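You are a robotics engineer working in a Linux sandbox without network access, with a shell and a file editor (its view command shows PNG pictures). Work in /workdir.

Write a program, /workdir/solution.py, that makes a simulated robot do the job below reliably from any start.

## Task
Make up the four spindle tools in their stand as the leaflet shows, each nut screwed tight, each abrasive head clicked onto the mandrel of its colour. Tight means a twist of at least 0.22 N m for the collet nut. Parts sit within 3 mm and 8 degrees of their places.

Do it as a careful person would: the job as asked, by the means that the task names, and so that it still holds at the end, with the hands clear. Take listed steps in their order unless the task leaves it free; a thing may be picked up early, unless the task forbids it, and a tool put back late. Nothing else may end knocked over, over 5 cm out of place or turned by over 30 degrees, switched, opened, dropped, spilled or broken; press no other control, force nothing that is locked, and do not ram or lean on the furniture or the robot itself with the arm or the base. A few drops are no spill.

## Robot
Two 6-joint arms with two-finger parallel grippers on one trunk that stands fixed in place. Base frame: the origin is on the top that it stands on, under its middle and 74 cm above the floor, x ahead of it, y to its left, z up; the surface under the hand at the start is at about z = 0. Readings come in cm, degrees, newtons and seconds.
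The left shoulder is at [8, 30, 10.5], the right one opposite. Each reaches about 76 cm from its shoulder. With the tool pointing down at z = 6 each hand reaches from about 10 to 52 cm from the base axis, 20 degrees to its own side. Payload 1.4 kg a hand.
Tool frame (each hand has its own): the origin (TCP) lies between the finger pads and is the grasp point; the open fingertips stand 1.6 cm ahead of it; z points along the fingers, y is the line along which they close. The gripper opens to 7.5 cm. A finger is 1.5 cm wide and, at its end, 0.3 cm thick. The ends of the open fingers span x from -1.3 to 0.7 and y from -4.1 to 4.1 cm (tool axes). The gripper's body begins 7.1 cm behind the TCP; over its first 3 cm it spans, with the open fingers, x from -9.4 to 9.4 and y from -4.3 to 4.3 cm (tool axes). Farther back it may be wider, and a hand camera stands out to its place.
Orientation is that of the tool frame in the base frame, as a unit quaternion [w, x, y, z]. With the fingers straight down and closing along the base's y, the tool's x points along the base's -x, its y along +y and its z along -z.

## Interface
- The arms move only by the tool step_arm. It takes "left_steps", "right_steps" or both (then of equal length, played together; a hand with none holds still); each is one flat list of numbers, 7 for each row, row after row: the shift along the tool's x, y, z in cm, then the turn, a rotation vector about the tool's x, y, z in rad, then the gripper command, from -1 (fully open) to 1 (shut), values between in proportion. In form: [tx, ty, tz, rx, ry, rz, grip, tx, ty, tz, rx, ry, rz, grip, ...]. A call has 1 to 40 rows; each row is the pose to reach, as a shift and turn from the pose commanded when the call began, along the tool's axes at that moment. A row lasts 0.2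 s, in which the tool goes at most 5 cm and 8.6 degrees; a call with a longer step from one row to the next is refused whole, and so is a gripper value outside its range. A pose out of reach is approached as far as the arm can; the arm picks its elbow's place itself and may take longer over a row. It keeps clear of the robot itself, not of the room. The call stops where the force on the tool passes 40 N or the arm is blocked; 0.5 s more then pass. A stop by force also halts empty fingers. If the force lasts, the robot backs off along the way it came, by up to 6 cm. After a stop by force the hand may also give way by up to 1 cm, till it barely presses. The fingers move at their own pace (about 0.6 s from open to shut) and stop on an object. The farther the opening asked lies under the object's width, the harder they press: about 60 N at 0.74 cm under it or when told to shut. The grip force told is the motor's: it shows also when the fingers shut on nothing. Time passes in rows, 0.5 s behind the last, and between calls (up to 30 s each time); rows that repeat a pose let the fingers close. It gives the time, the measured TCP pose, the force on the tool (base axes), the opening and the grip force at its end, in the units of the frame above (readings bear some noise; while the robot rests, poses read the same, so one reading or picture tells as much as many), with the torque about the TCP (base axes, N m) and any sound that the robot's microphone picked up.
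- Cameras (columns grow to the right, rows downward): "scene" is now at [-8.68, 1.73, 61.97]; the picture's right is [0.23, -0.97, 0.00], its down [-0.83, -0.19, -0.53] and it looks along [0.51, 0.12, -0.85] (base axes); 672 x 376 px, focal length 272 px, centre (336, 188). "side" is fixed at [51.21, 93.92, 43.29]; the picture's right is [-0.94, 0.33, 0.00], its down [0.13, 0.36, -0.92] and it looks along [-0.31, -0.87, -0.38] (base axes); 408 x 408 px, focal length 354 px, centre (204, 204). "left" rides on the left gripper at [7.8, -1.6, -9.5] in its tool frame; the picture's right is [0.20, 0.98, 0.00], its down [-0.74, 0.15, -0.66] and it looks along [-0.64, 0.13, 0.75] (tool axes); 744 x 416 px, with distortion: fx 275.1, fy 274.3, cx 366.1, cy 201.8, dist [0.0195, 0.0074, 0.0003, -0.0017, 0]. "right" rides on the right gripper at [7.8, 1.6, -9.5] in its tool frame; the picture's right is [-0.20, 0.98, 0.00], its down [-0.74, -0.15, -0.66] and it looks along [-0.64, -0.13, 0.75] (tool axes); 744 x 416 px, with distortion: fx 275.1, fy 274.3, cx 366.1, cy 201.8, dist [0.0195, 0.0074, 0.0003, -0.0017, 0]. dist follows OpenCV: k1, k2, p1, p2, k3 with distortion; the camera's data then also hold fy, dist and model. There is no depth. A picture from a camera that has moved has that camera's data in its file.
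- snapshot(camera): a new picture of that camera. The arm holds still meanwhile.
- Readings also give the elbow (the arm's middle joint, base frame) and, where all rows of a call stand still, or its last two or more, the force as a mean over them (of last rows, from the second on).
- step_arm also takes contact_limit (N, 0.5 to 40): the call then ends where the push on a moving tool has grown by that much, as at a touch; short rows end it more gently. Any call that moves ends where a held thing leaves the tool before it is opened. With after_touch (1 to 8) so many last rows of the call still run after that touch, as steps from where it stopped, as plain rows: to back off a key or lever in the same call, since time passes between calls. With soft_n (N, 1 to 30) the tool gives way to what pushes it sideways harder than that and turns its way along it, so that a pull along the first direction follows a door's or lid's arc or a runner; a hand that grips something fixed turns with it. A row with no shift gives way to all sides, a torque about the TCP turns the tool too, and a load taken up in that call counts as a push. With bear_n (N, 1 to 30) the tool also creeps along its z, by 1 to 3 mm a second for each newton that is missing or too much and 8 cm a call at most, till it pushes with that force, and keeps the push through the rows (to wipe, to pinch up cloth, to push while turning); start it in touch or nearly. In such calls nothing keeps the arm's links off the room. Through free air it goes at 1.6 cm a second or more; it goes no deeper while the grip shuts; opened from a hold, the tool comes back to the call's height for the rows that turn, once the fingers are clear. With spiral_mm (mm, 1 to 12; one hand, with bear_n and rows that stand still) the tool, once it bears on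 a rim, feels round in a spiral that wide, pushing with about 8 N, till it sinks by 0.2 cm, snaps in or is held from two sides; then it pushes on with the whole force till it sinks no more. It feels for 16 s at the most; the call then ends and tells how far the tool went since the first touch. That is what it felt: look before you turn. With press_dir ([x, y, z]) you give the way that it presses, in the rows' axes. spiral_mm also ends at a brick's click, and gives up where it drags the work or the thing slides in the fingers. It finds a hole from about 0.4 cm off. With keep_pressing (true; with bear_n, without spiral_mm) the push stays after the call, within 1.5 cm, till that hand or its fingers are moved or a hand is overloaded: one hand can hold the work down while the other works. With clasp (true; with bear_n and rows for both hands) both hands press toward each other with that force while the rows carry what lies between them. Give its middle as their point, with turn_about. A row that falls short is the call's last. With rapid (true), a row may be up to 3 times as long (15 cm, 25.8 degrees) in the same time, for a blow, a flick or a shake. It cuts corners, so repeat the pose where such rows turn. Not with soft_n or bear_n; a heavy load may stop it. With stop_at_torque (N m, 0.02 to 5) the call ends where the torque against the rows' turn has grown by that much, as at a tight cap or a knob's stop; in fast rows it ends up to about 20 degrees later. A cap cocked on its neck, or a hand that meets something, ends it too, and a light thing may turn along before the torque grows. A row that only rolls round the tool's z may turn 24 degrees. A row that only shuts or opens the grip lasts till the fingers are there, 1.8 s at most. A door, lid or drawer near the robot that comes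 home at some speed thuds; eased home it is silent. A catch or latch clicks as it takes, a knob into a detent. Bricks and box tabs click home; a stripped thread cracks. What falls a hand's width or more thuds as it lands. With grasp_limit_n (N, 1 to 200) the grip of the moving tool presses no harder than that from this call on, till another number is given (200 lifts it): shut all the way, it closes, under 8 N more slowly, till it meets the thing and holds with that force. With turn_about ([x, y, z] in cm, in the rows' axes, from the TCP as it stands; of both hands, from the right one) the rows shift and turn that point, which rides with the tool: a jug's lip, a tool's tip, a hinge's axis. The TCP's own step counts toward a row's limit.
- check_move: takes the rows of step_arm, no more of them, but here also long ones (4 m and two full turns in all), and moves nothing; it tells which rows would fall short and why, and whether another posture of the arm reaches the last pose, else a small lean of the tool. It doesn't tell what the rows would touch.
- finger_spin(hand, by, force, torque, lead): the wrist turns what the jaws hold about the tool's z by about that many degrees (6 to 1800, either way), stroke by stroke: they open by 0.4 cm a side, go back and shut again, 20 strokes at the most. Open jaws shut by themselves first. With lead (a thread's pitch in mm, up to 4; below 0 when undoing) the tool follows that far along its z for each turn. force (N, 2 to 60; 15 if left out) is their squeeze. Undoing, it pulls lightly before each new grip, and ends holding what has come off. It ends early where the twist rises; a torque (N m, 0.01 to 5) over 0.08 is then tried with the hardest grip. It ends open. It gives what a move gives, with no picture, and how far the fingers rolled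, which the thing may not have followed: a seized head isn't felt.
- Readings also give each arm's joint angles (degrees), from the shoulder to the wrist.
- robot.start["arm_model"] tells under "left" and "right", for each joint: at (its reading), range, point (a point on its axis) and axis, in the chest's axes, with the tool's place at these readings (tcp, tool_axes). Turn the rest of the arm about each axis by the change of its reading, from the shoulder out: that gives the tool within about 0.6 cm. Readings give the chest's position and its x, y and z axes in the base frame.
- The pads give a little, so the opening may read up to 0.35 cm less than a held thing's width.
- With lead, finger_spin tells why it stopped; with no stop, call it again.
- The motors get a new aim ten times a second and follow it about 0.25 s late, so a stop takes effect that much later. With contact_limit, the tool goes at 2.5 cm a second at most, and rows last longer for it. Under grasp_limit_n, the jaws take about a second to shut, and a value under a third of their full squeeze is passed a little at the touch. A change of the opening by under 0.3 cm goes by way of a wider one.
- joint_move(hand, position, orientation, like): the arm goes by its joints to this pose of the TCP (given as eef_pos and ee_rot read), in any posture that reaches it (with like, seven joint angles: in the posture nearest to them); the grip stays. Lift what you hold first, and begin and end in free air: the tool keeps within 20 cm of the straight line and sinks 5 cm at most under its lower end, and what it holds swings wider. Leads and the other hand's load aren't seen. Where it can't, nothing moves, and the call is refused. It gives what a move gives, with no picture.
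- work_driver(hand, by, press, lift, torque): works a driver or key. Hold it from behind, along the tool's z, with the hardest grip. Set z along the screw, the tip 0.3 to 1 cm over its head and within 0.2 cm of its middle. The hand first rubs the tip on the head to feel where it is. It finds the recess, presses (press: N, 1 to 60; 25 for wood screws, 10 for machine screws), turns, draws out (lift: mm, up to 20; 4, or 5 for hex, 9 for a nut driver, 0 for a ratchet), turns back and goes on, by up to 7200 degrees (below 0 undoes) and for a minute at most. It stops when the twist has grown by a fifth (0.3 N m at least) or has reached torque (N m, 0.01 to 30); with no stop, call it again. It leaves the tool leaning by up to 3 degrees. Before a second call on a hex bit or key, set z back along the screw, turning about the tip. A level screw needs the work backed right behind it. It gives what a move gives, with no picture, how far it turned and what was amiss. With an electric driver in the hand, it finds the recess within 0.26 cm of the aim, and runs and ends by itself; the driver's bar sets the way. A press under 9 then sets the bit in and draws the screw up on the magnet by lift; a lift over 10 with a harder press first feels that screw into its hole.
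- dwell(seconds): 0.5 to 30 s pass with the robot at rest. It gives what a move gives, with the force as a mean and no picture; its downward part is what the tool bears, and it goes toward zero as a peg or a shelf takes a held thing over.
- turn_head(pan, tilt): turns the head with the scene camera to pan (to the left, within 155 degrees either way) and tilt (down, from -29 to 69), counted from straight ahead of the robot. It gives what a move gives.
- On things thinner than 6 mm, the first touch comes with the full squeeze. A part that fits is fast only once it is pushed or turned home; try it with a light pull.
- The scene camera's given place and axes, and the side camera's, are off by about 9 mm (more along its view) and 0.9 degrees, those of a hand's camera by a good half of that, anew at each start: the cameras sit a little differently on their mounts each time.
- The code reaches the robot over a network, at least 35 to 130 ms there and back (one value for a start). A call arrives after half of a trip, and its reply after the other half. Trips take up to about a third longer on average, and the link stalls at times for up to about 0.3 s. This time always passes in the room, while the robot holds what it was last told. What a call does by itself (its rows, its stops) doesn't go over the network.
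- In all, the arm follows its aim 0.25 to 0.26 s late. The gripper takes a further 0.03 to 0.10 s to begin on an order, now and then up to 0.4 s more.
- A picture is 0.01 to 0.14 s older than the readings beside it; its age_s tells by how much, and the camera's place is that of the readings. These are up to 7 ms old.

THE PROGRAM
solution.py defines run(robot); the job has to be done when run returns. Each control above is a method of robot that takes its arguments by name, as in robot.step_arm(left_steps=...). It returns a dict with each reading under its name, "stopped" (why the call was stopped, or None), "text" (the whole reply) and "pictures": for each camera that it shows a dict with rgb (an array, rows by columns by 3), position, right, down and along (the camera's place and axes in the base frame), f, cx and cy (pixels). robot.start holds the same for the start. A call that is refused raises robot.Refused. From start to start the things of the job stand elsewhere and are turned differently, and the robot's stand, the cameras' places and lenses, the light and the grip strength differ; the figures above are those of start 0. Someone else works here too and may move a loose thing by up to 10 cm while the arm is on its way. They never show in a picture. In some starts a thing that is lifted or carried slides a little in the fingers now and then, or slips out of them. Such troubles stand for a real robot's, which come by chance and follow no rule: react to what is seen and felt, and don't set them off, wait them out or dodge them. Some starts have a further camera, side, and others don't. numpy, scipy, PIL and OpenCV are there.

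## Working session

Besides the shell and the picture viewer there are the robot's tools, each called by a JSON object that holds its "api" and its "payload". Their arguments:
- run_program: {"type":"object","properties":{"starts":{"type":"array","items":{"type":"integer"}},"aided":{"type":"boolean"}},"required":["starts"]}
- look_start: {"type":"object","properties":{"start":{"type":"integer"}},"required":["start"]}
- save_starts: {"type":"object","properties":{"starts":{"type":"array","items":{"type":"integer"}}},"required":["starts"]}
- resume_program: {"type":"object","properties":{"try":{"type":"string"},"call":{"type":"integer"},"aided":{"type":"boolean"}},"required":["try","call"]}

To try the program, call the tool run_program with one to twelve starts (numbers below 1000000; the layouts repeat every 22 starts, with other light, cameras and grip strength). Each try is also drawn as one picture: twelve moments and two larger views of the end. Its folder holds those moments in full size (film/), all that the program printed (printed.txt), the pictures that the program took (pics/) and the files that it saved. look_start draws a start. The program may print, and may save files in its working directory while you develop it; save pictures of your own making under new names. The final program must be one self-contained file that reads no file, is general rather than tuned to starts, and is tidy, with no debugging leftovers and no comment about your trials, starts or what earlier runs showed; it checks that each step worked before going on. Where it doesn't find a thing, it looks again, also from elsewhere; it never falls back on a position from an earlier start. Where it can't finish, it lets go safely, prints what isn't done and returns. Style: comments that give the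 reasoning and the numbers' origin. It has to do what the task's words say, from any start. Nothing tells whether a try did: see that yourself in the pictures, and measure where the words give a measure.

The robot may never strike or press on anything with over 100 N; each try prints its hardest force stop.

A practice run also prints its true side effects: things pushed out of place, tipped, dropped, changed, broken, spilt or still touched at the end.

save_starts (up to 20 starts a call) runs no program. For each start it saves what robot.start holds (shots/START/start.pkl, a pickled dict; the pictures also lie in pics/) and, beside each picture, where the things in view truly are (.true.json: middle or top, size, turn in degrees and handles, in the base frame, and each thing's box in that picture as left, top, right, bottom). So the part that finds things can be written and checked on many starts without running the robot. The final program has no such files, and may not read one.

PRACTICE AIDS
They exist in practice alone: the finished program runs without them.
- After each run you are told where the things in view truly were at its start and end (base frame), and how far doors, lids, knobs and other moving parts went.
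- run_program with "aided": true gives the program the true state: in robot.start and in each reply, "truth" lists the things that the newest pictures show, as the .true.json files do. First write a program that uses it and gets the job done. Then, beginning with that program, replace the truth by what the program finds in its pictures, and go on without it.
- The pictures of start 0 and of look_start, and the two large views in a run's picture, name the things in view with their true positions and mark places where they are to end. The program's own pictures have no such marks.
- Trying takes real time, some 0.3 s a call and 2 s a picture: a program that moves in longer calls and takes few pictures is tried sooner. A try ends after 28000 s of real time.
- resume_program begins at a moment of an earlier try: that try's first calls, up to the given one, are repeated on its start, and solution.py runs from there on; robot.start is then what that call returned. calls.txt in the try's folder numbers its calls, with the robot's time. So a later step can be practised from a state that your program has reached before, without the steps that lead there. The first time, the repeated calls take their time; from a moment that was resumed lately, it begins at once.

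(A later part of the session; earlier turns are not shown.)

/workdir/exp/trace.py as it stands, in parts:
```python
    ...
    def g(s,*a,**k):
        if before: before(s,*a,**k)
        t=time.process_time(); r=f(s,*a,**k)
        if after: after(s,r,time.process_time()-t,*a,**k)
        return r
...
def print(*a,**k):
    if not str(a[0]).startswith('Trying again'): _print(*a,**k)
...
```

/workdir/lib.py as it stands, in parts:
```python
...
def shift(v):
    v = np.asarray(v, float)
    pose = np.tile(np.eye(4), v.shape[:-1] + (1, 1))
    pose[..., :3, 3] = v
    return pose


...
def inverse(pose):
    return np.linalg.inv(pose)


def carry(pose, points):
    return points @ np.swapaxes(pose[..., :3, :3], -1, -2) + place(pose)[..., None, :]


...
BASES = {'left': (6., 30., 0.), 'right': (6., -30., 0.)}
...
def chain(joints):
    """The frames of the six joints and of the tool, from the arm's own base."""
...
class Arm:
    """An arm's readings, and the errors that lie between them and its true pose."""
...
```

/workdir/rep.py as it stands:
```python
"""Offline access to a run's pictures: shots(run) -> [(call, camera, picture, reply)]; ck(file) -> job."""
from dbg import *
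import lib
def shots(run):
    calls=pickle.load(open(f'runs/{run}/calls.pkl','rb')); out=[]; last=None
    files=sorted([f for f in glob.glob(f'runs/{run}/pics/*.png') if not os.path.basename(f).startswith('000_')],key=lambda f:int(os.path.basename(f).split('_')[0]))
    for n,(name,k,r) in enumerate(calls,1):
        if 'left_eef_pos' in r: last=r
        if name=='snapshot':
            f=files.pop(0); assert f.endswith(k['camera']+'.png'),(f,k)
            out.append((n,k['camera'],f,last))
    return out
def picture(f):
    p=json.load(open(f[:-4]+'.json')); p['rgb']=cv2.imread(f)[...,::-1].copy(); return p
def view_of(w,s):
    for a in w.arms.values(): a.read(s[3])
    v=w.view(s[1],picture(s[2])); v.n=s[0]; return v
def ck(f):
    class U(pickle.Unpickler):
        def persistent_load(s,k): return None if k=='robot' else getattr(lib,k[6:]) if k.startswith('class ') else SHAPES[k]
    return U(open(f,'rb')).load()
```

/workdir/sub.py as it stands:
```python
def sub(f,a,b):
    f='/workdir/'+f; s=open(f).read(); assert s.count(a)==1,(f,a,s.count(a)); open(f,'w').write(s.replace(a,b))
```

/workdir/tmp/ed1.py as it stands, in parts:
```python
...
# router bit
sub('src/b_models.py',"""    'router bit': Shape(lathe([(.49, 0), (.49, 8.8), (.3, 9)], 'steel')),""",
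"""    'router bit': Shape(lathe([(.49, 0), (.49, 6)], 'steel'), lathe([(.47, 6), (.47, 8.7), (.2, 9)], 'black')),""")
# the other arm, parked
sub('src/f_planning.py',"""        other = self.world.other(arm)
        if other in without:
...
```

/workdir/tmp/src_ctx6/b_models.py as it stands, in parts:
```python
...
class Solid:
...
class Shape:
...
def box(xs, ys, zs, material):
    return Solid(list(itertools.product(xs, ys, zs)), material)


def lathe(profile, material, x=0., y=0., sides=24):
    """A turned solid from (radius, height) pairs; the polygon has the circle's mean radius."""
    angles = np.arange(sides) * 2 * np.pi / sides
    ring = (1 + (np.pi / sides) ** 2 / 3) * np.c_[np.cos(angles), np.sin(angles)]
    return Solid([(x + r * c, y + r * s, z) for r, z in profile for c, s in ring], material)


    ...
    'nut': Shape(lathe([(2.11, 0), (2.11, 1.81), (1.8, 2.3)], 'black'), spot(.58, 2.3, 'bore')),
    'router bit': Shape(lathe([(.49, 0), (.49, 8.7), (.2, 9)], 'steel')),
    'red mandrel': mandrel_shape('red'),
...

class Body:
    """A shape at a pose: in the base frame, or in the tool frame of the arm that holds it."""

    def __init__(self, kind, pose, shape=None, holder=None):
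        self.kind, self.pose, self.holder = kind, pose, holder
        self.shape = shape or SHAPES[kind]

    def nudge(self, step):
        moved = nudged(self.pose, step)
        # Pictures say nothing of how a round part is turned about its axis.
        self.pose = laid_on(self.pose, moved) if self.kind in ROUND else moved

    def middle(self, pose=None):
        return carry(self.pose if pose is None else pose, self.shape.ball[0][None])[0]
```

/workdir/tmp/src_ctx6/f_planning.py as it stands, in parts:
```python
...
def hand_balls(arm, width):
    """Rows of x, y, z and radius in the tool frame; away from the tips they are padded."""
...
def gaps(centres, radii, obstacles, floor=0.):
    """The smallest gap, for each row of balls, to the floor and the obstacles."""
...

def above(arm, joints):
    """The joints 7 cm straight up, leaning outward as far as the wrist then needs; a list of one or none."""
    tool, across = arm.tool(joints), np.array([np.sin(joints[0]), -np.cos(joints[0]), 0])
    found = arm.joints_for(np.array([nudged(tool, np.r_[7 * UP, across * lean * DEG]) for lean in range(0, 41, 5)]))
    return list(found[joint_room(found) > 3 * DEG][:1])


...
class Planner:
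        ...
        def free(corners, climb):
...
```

```bash
cd /workdir; sed -n '/\[740 t1385\]/,$p' runs/023_start8/log.txt | grep -E "press|INSERT|step_arm|SEATED" | cut -c1-250 | head -14; echo; sed -n '/\[97 t227\]/,/\[171 t349\]/p' runs/023_start5/log.txt | grep -E "press|INSERT|step_arm|SEATED|leg" | cut -c1-230 | head -24; echo;  sed -n '/\[408 t902\]/,/\[482 t1015\]/p' runs/023_start10/log.txt | grep -E "see|SEATED|leg|TROU" | cut -c1-200 | head -24
```

```text
[740 t1385] SEATED flap wheel True [ 0.02  0.07 -0.15] tilt 1.7
[762 t1424] press from (32.96,14.14,15.20) t0.6 y130.1 w3.0 F[2.0, 2.3, 8.8] T[-0.17, 0.08, 0.01]
[763 t1426] pressed (20, None) (34.43,16.78,14.86) t9.0 y130.4 w3.0 F[0.3, -1.9, 14.2] T[-0.12, 0.04, -0.03]
[763 t1426] press from (34.43,16.78,14.86) t9.0 y130.4 w3.0 F[0.3, -1.9, 14.2] T[-0.12, 0.04, -0.03]
[764 t1429] pressed (20, None) (34.55,17.48,14.55) t11.6 y131.0 w3.0 F[-2.8, -4.5, 18.7] T[-0.17, 0.04, -0.05]
[764 t1429] INSERT felt bob False (34.55,17.48,14.55) t11.6 y131.0 seat (32.89,13.96,14.84) t0.0 y0.0 w3.0 F[-2.8, -4.5, 18.7] T[-0.17, 0.04, -0.05]
  [778] step_arm {'contact_limit': 9} stopped in row 2 (right hand): the force on the tool changed by as much as was asked; the commanded pose now lies on the row's line, as far along as the tool got ["stopped in row 2 (right hand): the force on the 
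[778 t1448] press from (32.88,14.01,16.27) t0.3 y130.6 w3.0 F[-4.4, -5.6, -4.6] T[0.04, -0.02, 0.0]
  [779] step_arm {'bear_n': 20, 'press_dir': [0.6636481368097987, -0.0003270933574318393, 0.7480448138439423], 'spiral_mm': 3} None ['the right tool went since the first touch: [0.46, 0.68, -0.09]']
[779 t1454] pressed (20, 3) (33.48,15.11,14.94) t4.9 y130.9 w3.0 F[-4.0, -5.0, 8.5] T[-0.02, -0.01, -0.03]
[779 t1454] press from (33.48,15.11,14.94) t4.9 y130.9 w3.0 F[-4.0, -5.0, 8.5] T[-0.02, -0.01, -0.03]
[780 t1457] pressed (20, None) (34.20,16.38,14.66) t9.7 y131.2 w3.0 F[-1.2, -2.4, 17.9] T[-0.3, 0.17, 0.02]
[780 t1457] INSERT felt bob False (34.20,16.38,14.66) t9.7 y131.2 seat (32.89,13.96,14.84) t0.0 y0.0 w3.0 F[-1.2, -2.4, 17.9] T[-0.3, 0.17, 0.02]
[790 t1470] press from (32.95,14.11,14.93) t0.5 y130.6 w3.0 F[2.9, 2.7, 7.1] T[-0.2, 0.11, 0.02]

[97 t227] leg chuck (30.01,23.19,0.76) t77.3 y96.1 left lean46 cost 1.9  cpu0.1
  [111] step_arm {'contact_limit': 9} stopped in row 11 (left hand): the force on the tool changed by as much as was asked; the commanded pose now lies on the row's line, as far along as the tool got ["stopped in row 11 (left hand
[111 t252] press from (33.15,-6.74,1.62) t0.3 y-0.4 w3.04 F[-1.2, 2.7, -4.0] T[0.02, -0.06, 0.04]
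[112 t255] pressed (8, None) (33.29,-6.67,1.49) t0.8 y-0.1 w3.04 F[-4.6, 2.3, 2.9] T[0.26, -0.1, 0.25]
[112 t255] INSERT chuck True (33.29,-6.67,1.49) t0.8 y-0.1 seat (33.16,-6.82,1.35) t0.0 y-0.3 w3.04 F[-4.6, 2.3, 2.9] T[0.26, -0.1, 0.25]
[115 t258] SEATED chuck True [-0.01  0.02  0.01] tilt 0.4
CHECKPOINT leg call 115 t=258 cpu=45
[115 t258] leg chuck (49.42,-10.14,-0.00) t0.1 y51.6 right lean28 cost 1.2  cpu0.2
[118 t272] leg chuck (49.52,-10.10,-0.00) t0.2 y78.6 right lean28 cost 1.3  cpu0.2
  [132] step_arm {'contact_limit': 9} stopped in row 11 (right hand): the force on the tool changed by as much as was asked; the commanded pose now lies on the row's line, as far along as the tool got ["stopped in row 11 (right ha
[132 t295] press from (33.26,-14.01,1.71) t0.2 y-0.5 w3.05 F[-3.2, -2.4, -3.1] T[-0.01, -0.06, -0.05]
[133 t298] pressed (8, None) (33.24,-14.06,1.30) t0.2 y-0.8 w3.05 F[-1.1, 0.7, 10.5] T[-0.26, 0.08, -0.16]
[133 t298] INSERT chuck True (33.24,-14.06,1.30) t0.2 y-0.8 seat (33.13,-14.01,1.35) t0.0 y-0.2 w3.05 F[-1.1, 0.7, 10.5] T[-0.26, 0.08, -0.16]
[136 t301] SEATED chuck True [ 0.06  0.02 -0.03] tilt 0.1
CHECKPOINT leg call 136 t=301 cpu=51
[136 t301] leg chuck (39.96,-10.77,0.00) t0.1 y-15.9 right lean22 cost 1.1  cpu0.2
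[138 t303] leg chuck (39.96,-10.82,0.00) t0.2 y-2.4 right lean22 cost 1.1  cpu0.2
[156 t326] INSERT chuck True (33.19,-21.26,1.31) t0.1 y-0.2 seat (33.10,-21.21,1.35) t0.0 y-0.2 w3.08 F[1.3, 0.9, 1.8] T[-0.03, 0.12, -0.04]
[159 t329] SEATED chuck True [ 0.12 -0.02 -0.01] tilt 0.3
CHECKPOINT leg call 159 t=329 cpu=58
[159 t329] leg chuck (20.89,-13.61,0.00) t0.1 y83.1 right lean22 cost 1.2  cpu0.2
[161 t332] leg chuck (20.90,-13.62,-0.00) t0.3 y131.8 right lean22 cost 1.3  cpu0.2
  [171] step_arm {} stopped in row 9 (right hand): the held thing left the tool; the commanded pose is now the measured one ['stopped in row 9 (right hand): the held thing left the tool; the commanded pose is now the measured one'

[408 t902] see collet (13.04,34.21,0.00) t0.0 y-43.9 share 0.8  tries []
TROUBLE [408] no free path for the left arm
CHECKPOINT leg call 408 t=902 cpu=242
[408 t902] leg router bit (32.49,-19.54,0.35) t1.0 y-0.2 left lean40 cost 2.2  cpu0.2
[410 t912] see router bit (32.48,-19.42,0.34) t0.4 y-0.2 share 0.9  tries []
[412 t914] see router bit (32.44,-19.32,0.41) t0.3 y-0.2 share 0.89  tries []
[419 t921] see router bit H (3.43,-0.00,5.03) t140.0 y97.8 share 0.87 -> (32.48,-19.43,4.82) t0.5 y-0.2 tries [0.81 0.82]
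[421 t926] see router bit H (3.42,-0.01,5.05) t140.4 y97.9 share 0.87 -> (32.91,22.77,13.19) t0.1 y79.6 tries [0.8  0.84]
[425 t929] see router bit H (3.06,0.02,5.18) t138.8 y97.5 share 0.9 -> (33.53,23.15,12.85) t2.0 y79.6 tries [0.78 0.88]
[427 t931] see router bit H (3.04,0.02,5.20) t138.8 y97.5 share 0.91 -> (33.25,22.97,12.88) t0.3 y79.2 tries [0.88 0.87]
[432 t941] see router bit (33.21,22.98,8.28) t0.5 y79.4 share 0.76  tries []
[432 t941] SEATED router bit False [ 0.03 -0.01  0.63] tilt 0.5
TROUBLE [432] the router bit is not in its place
CHECKPOINT leg call 432 t=941 cpu=245
[432 t941] leg router bit (33.21,22.98,8.28) t0.5 y79.4 left lean28 cost 2.2  cpu0.1
[434 t943] see router bit (33.32,22.93,8.33) t1.4 y79.4 share 0.65  tries []
[436 t945] see router bit (33.58,22.86,8.44) t2.8 y79.4 share 0.64  tries []
[442 t951] see router bit H (2.73,0.01,5.72) t152.5 y81.1 share 0.72 -> (33.66,22.95,13.14) t1.8 y79.3 tries [0.69 0.63]
[444 t953] see router bit H (2.78,0.02,5.67) t152.9 y81.1 share 0.74 -> (32.88,23.05,13.14) t0.4 y79.6 tries [0.69 0.67]
[448 t956] see router bit H (2.81,0.02,5.63) t153.3 y81.0 share 0.75 -> (33.12,22.96,12.99) t0.5 y79.5 tries [0.69 0.36]
[454 t973] see router bit (33.22,22.97,8.27) t1.2 y79.3 share 0.73  tries []
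[454 t973] SEATED router bit False [ 0.05 -0.03  0.61] tilt 1.2
TROUBLE [454] the router bit is not in its place
CHECKPOINT leg call 454 t=973 cpu=248
```

```bash
cd /workdir; grep -h "SEATED" runs/021_start*/log.txt runs/023_start*/log.txt | sed 's/.*SEATED //' | sort | awk '{printf "%s | ", $0; if (NR%3==0) print ""}' | sed 's/  */ /g' | cut -c1-200 | grep -vE "^chuck.*chuck.*chuck" | head -60
```

```text
blue mandrel True [ 0. -0.02 -0. ] tilt 0.4 | blue mandrel True [ 0.01 0.01 -0.01] tilt 0.2 | blue mandrel True [ 0.02 0. -0.04] tilt 0.4 | 
blue mandrel True [-0. 0. -0.03] tilt 0.1 | blue mandrel True [-0. 0.02 -0. ] tilt 0.3 | blue mandrel True [-0.01 -0.02 0.02] tilt 0.1 | 
blue mandrel True [-0.03 0.02 -0.01] tilt 0.5 | chuck True [ 0. -0.06 -0.03] tilt 0.2 | chuck True [ 0.01 0.05 -0. ] tilt 0.2 | 
chuck True [0.12 0.02 0.06] tilt 0.5 | collet True [ 0.01 0.03 -0. ] tilt 0.4 | collet True [ 0.02 -0.03 -0. ] tilt 0.6 | 
collet True [-0. 0. -0.02] tilt 0.4 | collet True [-0. 0.03 0.08] tilt 0.4 | collet True [-0. 0.03 -0. ] tilt 0.3 | 
collet True [-0.01 0.01 0.01] tilt 0.1 | collet True [-0.01 0.02 0. ] tilt 0.1 | collet True [-0.01 0.02 0. ] tilt 0.6 | 
collet True [-0.01 0.02 0.02] tilt 0.1 | collet True [-0.01 -0.01 -0. ] tilt 0.3 | collet True [-0.01 -0.01 -0.02] tilt 0.2 | 
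collet True [-0.01 -0.02 0.03] tilt 0.2 | collet True [-0.01 -0.03 0.01] tilt 0.2 | collet True [-0.02 0.01 0. ] tilt 0.2 | 
collet True [-0.02 0.01 -0. ] tilt 0.2 | collet True [-0.02 0.02 0.03] tilt 0.3 | collet True [-0.02 0.02 -0.02] tilt 0.4 | 
collet True [-0.02 0.03 -0.01] tilt 0.2 | collet True [-0.02 -0. -0.01] tilt 0.2 | collet True [-0.02 -0. -0.02] tilt 0.3 | 
collet True [-0.02 -0.01 0.04] tilt 0.2 | collet True [-0.03 0.01 0. ] tilt 0.2 | collet True [-0.03 -0.01 0.04] tilt 0.1 | 
collet True [-0.03 -0.01 -0.01] tilt 0.2 | collet True [-0.03 -0.01 -0.03] tilt 0.2 | collet True [-0.03 -0.02 -0.01] tilt 0.4 | 
collet True [-0.03 -0.02 -0.02] tilt 0.0 | collet True [-0.03 -0.03 -0.02] tilt 0.2 | collet True [-0.04 -0.01 -0. ] tilt 0.4 | 
collet True [-0.05 -0.01 0. ] tilt 0.3 | collet True [-0.05 -0.03 -0.02] tilt 0.2 | collet True [-0.06 -0.03 0. ] tilt 0.1 | 
collet True [0.02 0.04 0. ] tilt 0.5 | disc pad True [ 0.01 0.01 -0.14] tilt 1.6 | disc pad True [-0.01 0.02 -0.12] tilt 1.8 | 
disc pad True [-0.04 -0.05 -0.07] tilt 2.3 | disc pad True [-0.05 0.01 -0.1 ] tilt 2.1 | disc pad True [-0.05 0.02 -0.11] tilt 2.1 | 
disc pad True [-0.05 0.09 -0.01] tilt 3.4 | disc pad True [-0.06 0.05 -0.13] tilt 2.0 | disc pad True [-0.07 0.1 -0.1 ] tilt 2.4 | 
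felt bob True [ 0.01 0.02 -0.02] tilt 1.1 | felt bob True [ 0.02 0.01 -0.1 ] tilt 1.0 | felt bob True [ 0.02 0.07 -0.15] tilt 0.6 | 
felt bob True [-0. 0.02 -0.08] tilt 1.3 | felt bob True [-0. -0.04 0.06] tilt 1.0 | felt bob True [-0.02 0. 0.06] tilt 1.3 | 
felt bob True [-0.04 0.05 -0.09] tilt 0.9 | flap wheel True [ 0.01 0. -0.16] tilt 1.0 | flap wheel True [ 0.02 0.07 -0.15] tilt 1.7 | 
flap wheel True [ 0.04 -0.01 -0.16] tilt 1.0 | flap wheel True [ 0.04 -0.05 -0.18] tilt 1.2 | flap wheel True [ 0.06 0.03 -0.23] tilt 2.0 | 
flap wheel True [-0.05 -0. -0.15] tilt 1.9 | flap wheel True [-0.07 -0.02 -0.1 ] tilt 2.3 | nut True [ 0. 0.13 -0.03] tilt 0.2 | 
nut True [ 0.01 -0. -0.01] tilt 0.3 | nut True [ 0.01 -0.03 -0.04] tilt 0.5 | nut True [ 0.01 -0.05 0.12] tilt 0.7 | 
nut True [ 0.02 0. -0.05] tilt 0.1 | nut True [ 0.02 0.01 -0.02] tilt 0.5 | nut True [ 0.02 0.04 -0.03] tilt 0.1 | 
nut True [ 0.02 -0.03 -0.05] tilt 0.2 | nut True [ 0.03 0.01 -0.04] tilt 0.0 | nut True [ 0.03 0.02 -0.01] tilt 0.1 | 
nut True [ 0.03 0.02 -0.01] tilt 0.8 | nut True [ 0.05 0.02 -0.09] tilt 0.2 | nut True [ 0.05 0.08 -0.03] tilt 0.9 | 
nut True [ 0.05 -0. -0.02] tilt 0.2 | nut True [ 0.05 -0.04 -0.04] tilt 0.2 | nut True [ 0.06 0.03 -0.06] tilt 0.2 | 
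nut True [ 0.06 -0.03 -0.05] tilt 0.1 | nut True [ 0.08 0.07 -0.05] tilt 0.1 | nut True [ 0.08 0.09 -0.09] tilt 0.3 | 
nut True [ 0.08 -0.01 -0.05] tilt 0.3 | nut True [ 0.09 0.06 -0.03] tilt 0.5 | nut True [ 0.12 0.02 -0.07] tilt 0.3 | 
nut True [-0.01 -0.03 -0.07] tilt 0.1 | nut True [-0.02 -0.04 0.01] tilt 0.5 | nut True [-0.03 -0.01 0.02] tilt 0.4 | 
nut True [-0.04 0. 0.04] tilt 0.3 | nut True [-0.04 0.06 0.07] tilt 0.5 | nut True [-0.04 -0.01 0.02] tilt 0.6 | 
red mandrel True [ 0. 0.01 -0.05] tilt 0.1 | red mandrel True [ 0. -0.01 0.01] tilt 0.1 | red mandrel True [ 0. -0.01 -0.07] tilt 0.1 | 
red mandrel True [ 0.01 0.01 -0.02] tilt 0.3 | red mandrel True [-0. -0.03 -0.02] tilt 0.2 | red mandrel True [-0.02 0.04 0.01] tilt 0.1 | 
red mandrel True [-0.02 -0.02 -0.06] tilt 0.4 | router bit False [ 0. -0. 0.] tilt 0.0 | router bit False [ 0.01 -0.04 0.64] tilt 1.0 | 
router bit False [ 0.03 -0.01 0.63] tilt 0.5 | router bit False [ 0.03 -0.02 0.46] tilt 0.8 | router bit False [ 0.04 -0.01 0.61] tilt 0.9 | 
router bit False [ 0.05 -0.03 0.61] tilt 1.2 | router bit False [-0. -0.01 0. ] tilt 0.0 | router bit True [ 0. -0.02 -0.19] tilt 0.2 | 
router bit True [ 0.02 -0.05 0.17] tilt 0.4 | router bit True [-0.01 -0.02 -0.07] tilt 0.7 | router bit True [-0.02 -0.05 -0.08] tilt 0.5 | 
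router bit True [-0.03 0.01 -0.03] tilt 0.5 | router bit True [-0.07 0.02 -0.06] tilt 0.5 | yellow mandrel True [ 0.02 -0. -0.02] tilt 0.3 | 
yellow mandrel True [-0.01 0.01 0.04] tilt 0.2 | yellow mandrel True [-0.01 -0.01 0.01] tilt 0.4 | yellow mandrel True [-0.01 -0.01 -0. ] tilt 0.0 | 
yellow mandrel True [-0.02 0.01 0.07] tilt 0.1 | yellow mandrel True [-0.02 0.02 0.07] tilt 0.3 | yellow mandrel True [-0.02 -0. -0.02] tilt 0.2 | 
yellow mandrel True [-0.02 -0.01 0.02] tilt 0.2 | 
```

```bash
cd /workdir; ls runs/023_start10/o04[23]* ; python - <<'E'
import cv2,numpy as np
a=cv2.imread('runs/023_start10/o0432_left.jpg'); b=cv2.imread('runs/023_start10/o0454_left.jpg'); print(a.shape)
cv2.imwrite('tmp/a.png',np.hstack([cv2.resize(i[130:480,380:720],None,fx=1.6,fy=1.6,interpolation=cv2.INTER_CUBIC) for i in (a,b)]))
E
```

```text
runs/023_start10/o0421_left.jpg
runs/023_start10/o0425_left.jpg
runs/023_start10/o0427_left.jpg
runs/023_start10/o0432_left.jpg
runs/023_start10/o0434_left.jpg
runs/023_start10/o0436_left.jpg
(624, 1116, 3)
```

View /workdir/tmp/a.png

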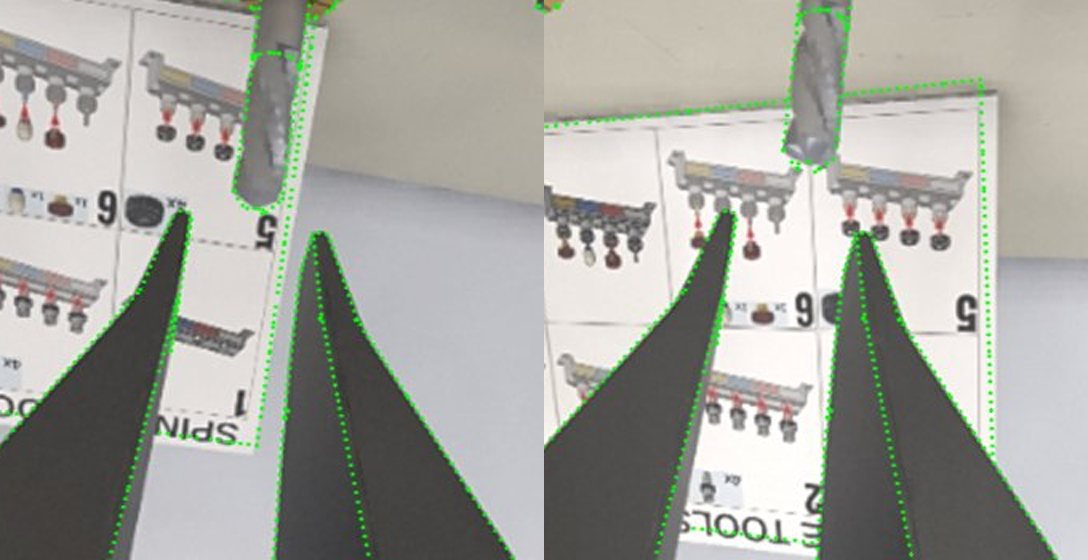

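View /workdir/runs/023_start8/film.png

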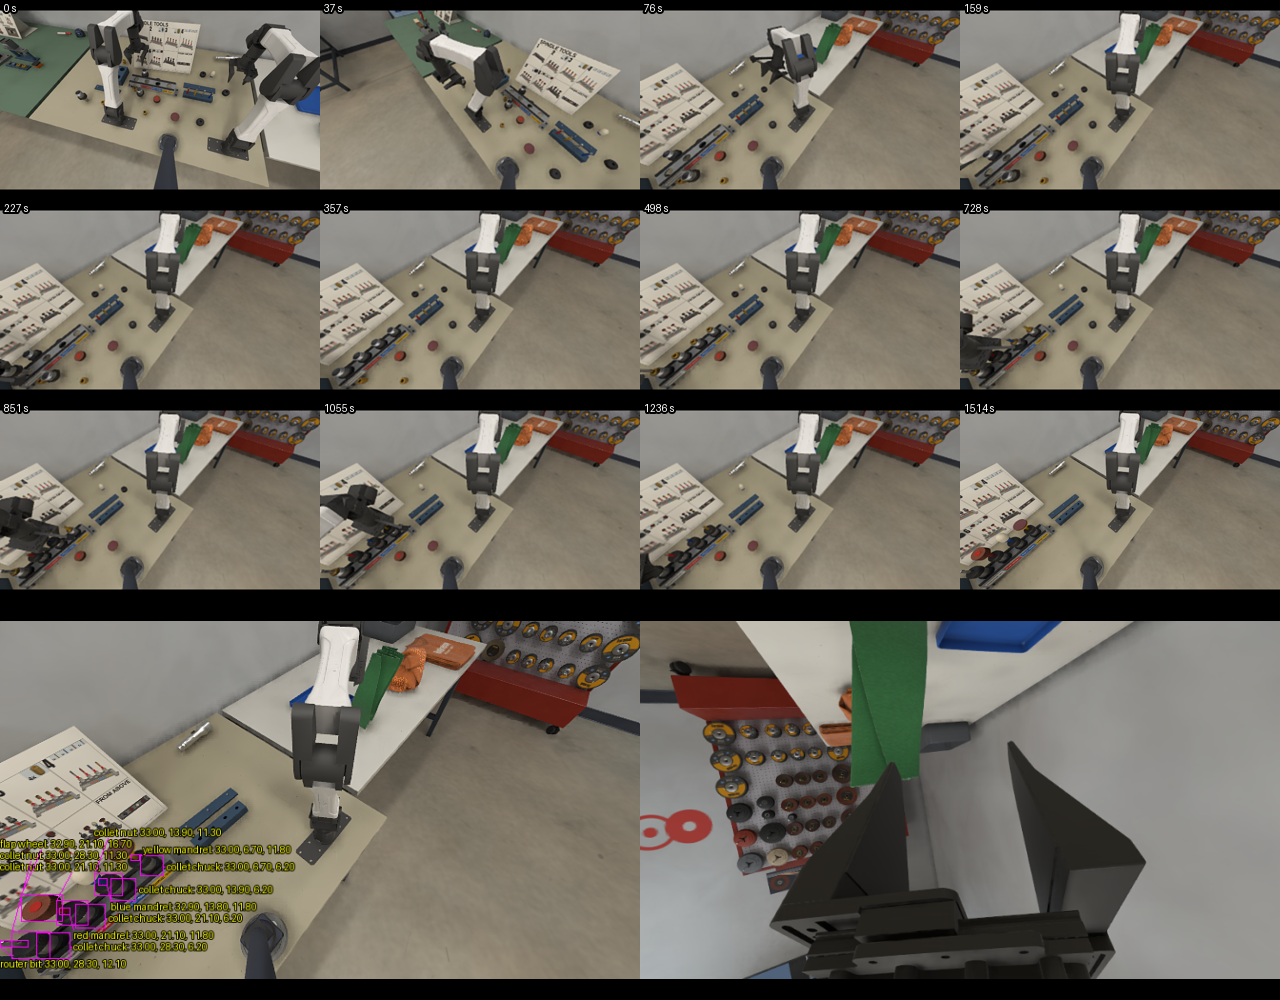

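```bash
cd /workdir; for r in runs/021_start* runs/023_start*; do echo $r $(grep -h -E "INSERT router|SEATED router" $r/log.txt | sed 's/.*INSERT router bit/I/; s/seat.*//; s/.*SEATED router bit/S/' | tr '\n' ' '); done; ls runs/023_start8/film
```

```text
runs/021_start10 I True (33.29,22.71,7.81) t0.4 y60.0 S False [ 0.04 -0.01 0.61] tilt 0.9 I False (33.35,22.66,8.22) t0.5 y60.4 I False (33.31,22.76,8.20) t0.2 y60.4 I False (33.38,22.70,8.27) t0.8 y60.6
runs/021_start2
runs/021_start6 I True (33.26,13.51,7.65) t0.5 y79.5 S True [ 0. -0.02 -0.19] tilt 0.2
runs/021_start8 I False (32.79,28.59,8.44) t0.3 y59.5 I False (32.78,28.74,9.32) t5.2 y60.2 I False (32.92,28.77,9.35) t3.6 y59.4 I False (32.93,28.93,12.89) t1.3 y10.0 I False (32.77,28.73,9.66) t1.7 y9.7 I False (32.94,28.72,9.56) t5.2 y10.5
runs/023_start0 I True (33.13,23.48,7.69) t0.3 y79.8 S True [-0.03 0.01 -0.03] tilt 0.5
runs/023_start1 I True (33.05,-16.56,7.71) t0.1 y99.6 S True [-0.01 -0.02 -0.07] tilt 0.7
runs/023_start10 I True (33.54,22.98,7.76) t1.1 y79.4 S False [ 0.03 -0.01 0.63] tilt 0.5 I True (34.60,22.57,8.51) t5.3 y79.2 S False [ 0.05 -0.03 0.61] tilt 1.2 I True (36.40,23.02,7.04) t7.3 y30.0 S False [ 0. -0. 0.] tilt 0.0
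runs/023_start2 I True (33.34,2.91,7.65) t0.4 y41.4 S True [-0.07 0.02 -0.06] tilt 0.5
runs/023_start3 I True (33.07,23.40,7.63) t0.2 y40.5 S False [ 0.01 -0.04 0.64] tilt 1.0 I True (36.29,22.87,6.76) t8.6 y20.4 S False [-0. -0.01 0. ] tilt 0.0
runs/023_start4 I True (33.30,33.05,7.78) t0.6 y60.4 S False [ 0.03 -0.02 0.46] tilt 0.8 I True (33.31,33.03,7.55) t0.1 y49.8 S True [ 0.02 -0.05 0.17] tilt 0.4
runs/023_start5
runs/023_start8 I True (32.79,28.52,7.79) t0.5 y79.5 S True [-0.02 -0.05 -0.08] tilt 0.5
00_0s.png
01_37s.png
02_76s.png
03_159s.png
04_227s.png
05_357s.png
06_498s.png
07_728s.png
08_851s.png
09_1055s.png
10_1236s.png
11_1514s.png
```

```bash
cd /workdir; cat self4.py; cat self2.py | head -50; cat exp/k1.py | head -60; ls runs/025_start*/ runs/024_start*/
```

```text
from rep import *
def bx(p,lo,hi): return np.maximum(np.array(lo)-p,p-np.array(hi)).max(-1)
p=SimpleNamespace(px=4.3,py=11.2,pz=6.1,tx=5.7,ty=3.6,tz0=6,tz1=13.8,ux=4.5,uy=2.1,uz=-3.7,fr=5.8,fz=5.2,fr2=3.6,mx=3.6,my=1.7)
pad=np.array([-.4,-.6,-.6,-.9,-.9,-1.1])
def G(arm,q,w):
    F=shift(BASES[arm.name])@chain(q); hb=hand_balls(arm,w); C=carry(F[6],hb[:,:3])
    grp=np.array([0 if z>-2.5 else (1 if x>-4 else 2) if z>-7 else 3 if z>-8 else 4 if x>=0 else 5 for x,y,z,_ in hb]); R=hb[:,3]+pad[grp]
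    L=C-BASES[arm.name]; L0=carry(inverse(F[0]),C); L1=carry(inverse(F[1]),C); rad=norm(C[:,:2])
    g=np.array([bx(L,(-p.px,-p.py,-9),(p.px,p.py,p.pz)),bx(L0,(-5,-p.ty,p.tz0),(p.tx,p.ty,p.tz1)),bx(L1,(-4,-p.uy,p.uz),(p.ux,p.uy,28)),
       np.maximum(rad-p.fr,C[:,2]-p.fz),np.maximum(rad-p.fr2,C[:,2]-10),np.maximum(abs(C[:,0]+.24*C[:,2])*.97-p.mx,abs(C[:,1])-p.my)])-R
    Lo=C-BASES['right' if arm.name=='left' else 'left']; g=np.vstack([g,bx(Lo,(-p.px,-p.py,-9),(p.px,p.py,p.pz))-R])
    return round(g.min(),1),int(g.min(1).argmin())
for run in sorted(glob.glob('runs/023_start*')):
    calls=pickle.load(open(run+'/calls.pkl','rb')); last=-9
    for n,(name,k,r) in enumerate(calls,1):
        if name=='step_arm' and "robot's body" in r['text']:
            arm=Arm('left' if 'left_steps' in k else 'right'); arm.read(r)
            if n>last+1: print(run[5:],n,arm.name,arm.width,place(arm.tool()).round(1),'actual',G(arm,arm.joints,arm.width),'open',G(arm,arm.joints,7.5))
            last=n
from self1 import *
# carve: all ball positions of free rows; show the free space's boundary in the frames base, 0, 1
arm=Arm('left'); Q=[];W=[]
for way,width,text,gap in D:
    m=re.search(r'\(row (\d+): ',text); k=int(m[1])-1 if m else len(way)
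    if k>19: Q+=list(way[max(18,k-6):k]); W+=[width]*(k-max(18,k-6))
Q=np.array(Q); W=np.array(W); P=[];R=[];F=[]
for w in (3.8,5.6,7.5):
    fr=shift(BASES['left'])@chain(Q[W==w]); hb=hand_balls(arm,w); P.append(carry(fr[:,6],hb[:,:3])); R.append(np.tile(hb[:,3],(len(fr),1))); F.append(fr)
P=np.concatenate(P);R=np.concatenate(R);F=np.concatenate(F); S=9
def slab(P,R,ax,cut,lo,hi,ext):
    a,b=ax; I=np.zeros((int((ext[1]-ext[0])*S),int((ext[3]-ext[2])*S),3),np.uint8); P=P.reshape(-1,3);R=R.ravel()
    d=np.maximum(np.maximum(lo-P[:,cut],P[:,cut]-hi),0); k=d<R
    for p,r in zip(P[k],np.sqrt(R[k]**2-d[k]**2)): cv2.circle(I,(int((ext[3]-p[b])*S),int((ext[1]-p[a])*S)),int(r*S),(200,200,200),-1)
    for v in range(-40,50,5):
        cv2.line(I,(0,int((ext[1]-v)*S)),(2000,int((ext[1]-v)*S)),(0,0,255) if v==0 else (120,60,0)); cv2.line(I,(int((ext[3]-v)*S),0),(int((ext[3]-v)*S),2000),(0,0,255) if v==0 else (120,60,0))
    cv2.putText(I,f'{"xyz"[cut]} {lo}..{hi}',(3,14),0,.5,(0,255,0)); return I
e=(-15,20,-17,17); L=P-BASES['left']; L0=carry(inverse(F[:,0]),P); L1=carry(inverse(F[:,1]),P)
rows=[np.hstack([slab(L,R,(0,1),2,a,b,e) for a,b in ((0,1),(1.5,2.5),(3,4),(5,6),(7,8))]),
      np.hstack([slab(L0,R,(0,1),2,a,b,e) for a,b in ((3,4),(6,7),(9,10),(12,13))]+[slab(L1,R,(2,0),1,-2,2,(-5,30,-17,17))]),
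      np.hstack([slab(P,R,(0,1),2,a,b,(-18,17,-14,20)) for a,b in ((0,2),(3,5),(7,9),(12,14),(18,22))])]
cv2.imwrite('tmp/at.png',np.vstack(rows))
def main(robot):
    job=Job(robot); rnd=np.random.default_rng(int(robot.start['left_eef_pos'][0]*100)); out=[]
    job.rise(); arm=job.arms[0]; t0=time.time()
    mid=np.r_[0,HIGH,0]; job.follow(arm,[mid]); origin=chain(arm.joints)[6]
    while len(out)<NCHECK:
        # a goal near the robot's own body, approached from above
        if rnd.random()<.65: a=rnd.uniform(-130,130)*DEG; r=rnd.uniform(4,18); p=np.array([r*np.cos(a),r*np.sin(a),rnd.uniform(1.5,9)])
        else: p=np.array([rnd.uniform(-14,8),rnd.uniform(-38,-12),rnd.uniform(1.5,12)])
        T=shift(p)@turn(Z,rnd.uniform(-np.pi,np.pi))@turn(Y,-rnd.uniform(-40,60)*DEG)@DOWN
        d=unit(np.r_[rnd.normal(size=2)*.5+unit(p[:2]) if norm(p[:2])<18.1 else unit(p[:2]-(-6,-30))+rnd.normal(size=2)*.4,rnd.uniform(0,1.5)])
        TT=shift(np.outer(np.linspace(10,0,21),d))@T; q=solve_chain(TT)
        if joint_room(q).min()<2*DEG: continue
        gap=job.planner.clearance(arm,q,FULL_OPENING)[0]
        fr=chain(q); hb=hand_balls(arm,FULL_OPENING)
        if gap[0]<2 or gap[-1]>1.5 or (carry(fr[:,6],hb[:,:3])[...,2]-hb[:,3]).min()<0: continue
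        up=np.r_[q[0,0],HIGH,q[0,5]]; way=np.vstack([np.linspace(arm.joints,up,9)[1:],np.linspace(up,q[0],12)[1:-1],q])
        width=rnd.choice([3.8,5.6,7.5]); steps=as_step(inverse(origin)@chain(way)[:,6])
        try: r=robot.r.check_move(left_steps=np.c_[steps,np.full(len(steps),1-2*width/7.5)].ravel().tolist())
        except robot.Refused as e: log('refused',e); continue
        out.append((way,width,r['text'],gap))
        if len(out)<0: print(len(way),gap[::4],r['text'][:700],list(r))
    pickle.dump(out,open('checks.pkl','wb')); print('real',time.time()-t0)
NCHECK=700
runs/024_start6/:
calls.pkl
calls.txt
checks.pkl
film
film.png
log.txt
pics
printed.txt
solution.py

runs/025_start2/:
calls.pkl
calls.txt
checks.pkl
film
film.png
log.txt
pics
printed.txt
solution.py

runs/025_start4/:
calls.pkl
calls.txt
checks.pkl
film
film.png
log.txt
pics
printed.txt
solution.py

runs/025_start6/:
calls.pkl
calls.txt
checks.pkl
film
film.png
log.txt
pics
printed.txt
solution.py
```

```bash
cd /workdir; export OMP_NUM_THREADS=1; cat self1.py | head -20; python - <<'E'
from sub import sub
sub('src/b_models.py',"Shape(lathe([(.49, 0), (.49, 8.7), (.2, 9)], 'steel'))","Shape(lathe([(.49, 0), (.49, 8.9), (.4, 9)], 'steel'))")
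sub('src/b_models.py','''

class Body:''','''
# The robot will not move a hand into these parts of itself, margins included. Their sizes were
# mapped with check_move: mast and base plates in the base frame, the rest in an arm's frames.
KEEP_OUT = Shape(Solid([(x + dx, dy, z) for x, z in ((0, 0), (-12, 50))
                        for dx in (-3.7, 3.7) for dy in (-1.7, 1.7)], 'robot'),
                 lathe([(5.8, 0), (5.8, 5.2)], 'robot', sides=12), lathe([(3.6, 0), (3.6, 10)], 'robot', sides=12),
                 *[box((x - 4.3, x + 4.3), (y - 11.2, y + 11.2), (0, 6.1), 'robot') for x, y, _ in BASES.values()])
OWN_LIMBS = {0: Shape(box((-5, 5.7), (-3.6, 3.6), (6, 13.8), 'robot')),
             1: Shape(box((-4, 4.5), (-2.1, 2.1), (-3.7, 28), 'robot'))}


class Body:''')
sub('src/f_planning.py','''def above(arm, joints):''','''def self_gap(arm, joints, width):
    """How far the hand is from where the robot refuses to put it, which goes by the readings."""
    frames, hand = shift(BASES[arm.name]) @ chain(joints), hand_balls(arm, width)
    return np.min([gaps(carry(inverse(frame) @ frames[:, 6], hand[:, :3]), hand[:, 3], [(shape, np.eye(4))], -99)
                   for frame, shape in [(np.eye(4), KEEP_OUT)] + [(frames[:, k], s) for k, s in OWN_LIMBS.items()]], 0)


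def above(arm, joints):''')
E
./build.sh; cat > self5.py <<'E'
from self1 import *
arm=Arm('left'); last=[];first=[];free=[]
for way,width,text,gap in D:
    m=re.search(r'\(row (\d+): ([^;]*)',text); g=self_gap(arm,way,7.5)
    if m and 'body' in m[2]:
        k=int(m[1])-1; first.append(g[max(k-1,0):k+1].min()); last.append(g[k])
    elif not m: free.append(g.min())
for n,a in(('at refused row',last),('refused or row before',first),('min on free ways',free)): print(n,len(a),np.percentile(a,[1,5,25,50,75,95,99,100]).round(2))
E
python self5.py
```

```text
from dbg import *
import re,collections
D=[]
for f in glob.glob('runs/025_start*/checks.pkl'): D+=pickle.load(open(f,'rb'))
why=collections.Counter(); B=[]; OK=[]
for way,width,text,gap in D:
    m=re.search(r'\(row (\d+): ([^;)]*)(?:; short by ([\d.]+) cm and ([\d.]+))?',text)
    if not m: why['ok']+=1; OK.append((way[-1],width)); continue
    k=int(m[1])-1; why[m[2],k>=19]+=1
    if 'body' in m[2] and k>=19:
        s=float(m[3]); B.append((way[k-1],way[k],width,s,float(m[4])))
if __name__=='__main__':
    print(why); print(collections.Counter(b[3] for b in B))
    arm=Arm('left'); I=np.full((900,1500,3),255,np.uint8); P=Planner(World())
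    # which of my balls is nearest to which of my obstacles at the boundary
    cnt=collections.defaultdict(list)
    for q0,q,w,s,a in B:
        fr=shift(BASES['left'])@chain(q); hb=hand_balls(arm,w); c=carry(fr[6],hb[:,:3])
        allc=np.vstack([c,carry(fr[3],LIMB_BALLS[3][:,:3]),carry(fr[2],LIMB_BALLS[2][:,:3])]); r=np.r_[hb[:,3],LIMB_BALLS[3][:,3],LIMB_BALLS[2][:,3]]
        G={}
at refused row 1553 [-3.31 -2.96 -1.28 -0.95 -0.72 -0.32  0.04  3.  ]
refused or row before 1553 [-3.31 -2.96 -1.28 -0.96 -0.72 -0.32  0.04  3.  ]
min on free ways 498 [-1.62 -1.04 -0.49 -0.04  0.76  2.47  3.    3.  ]
```

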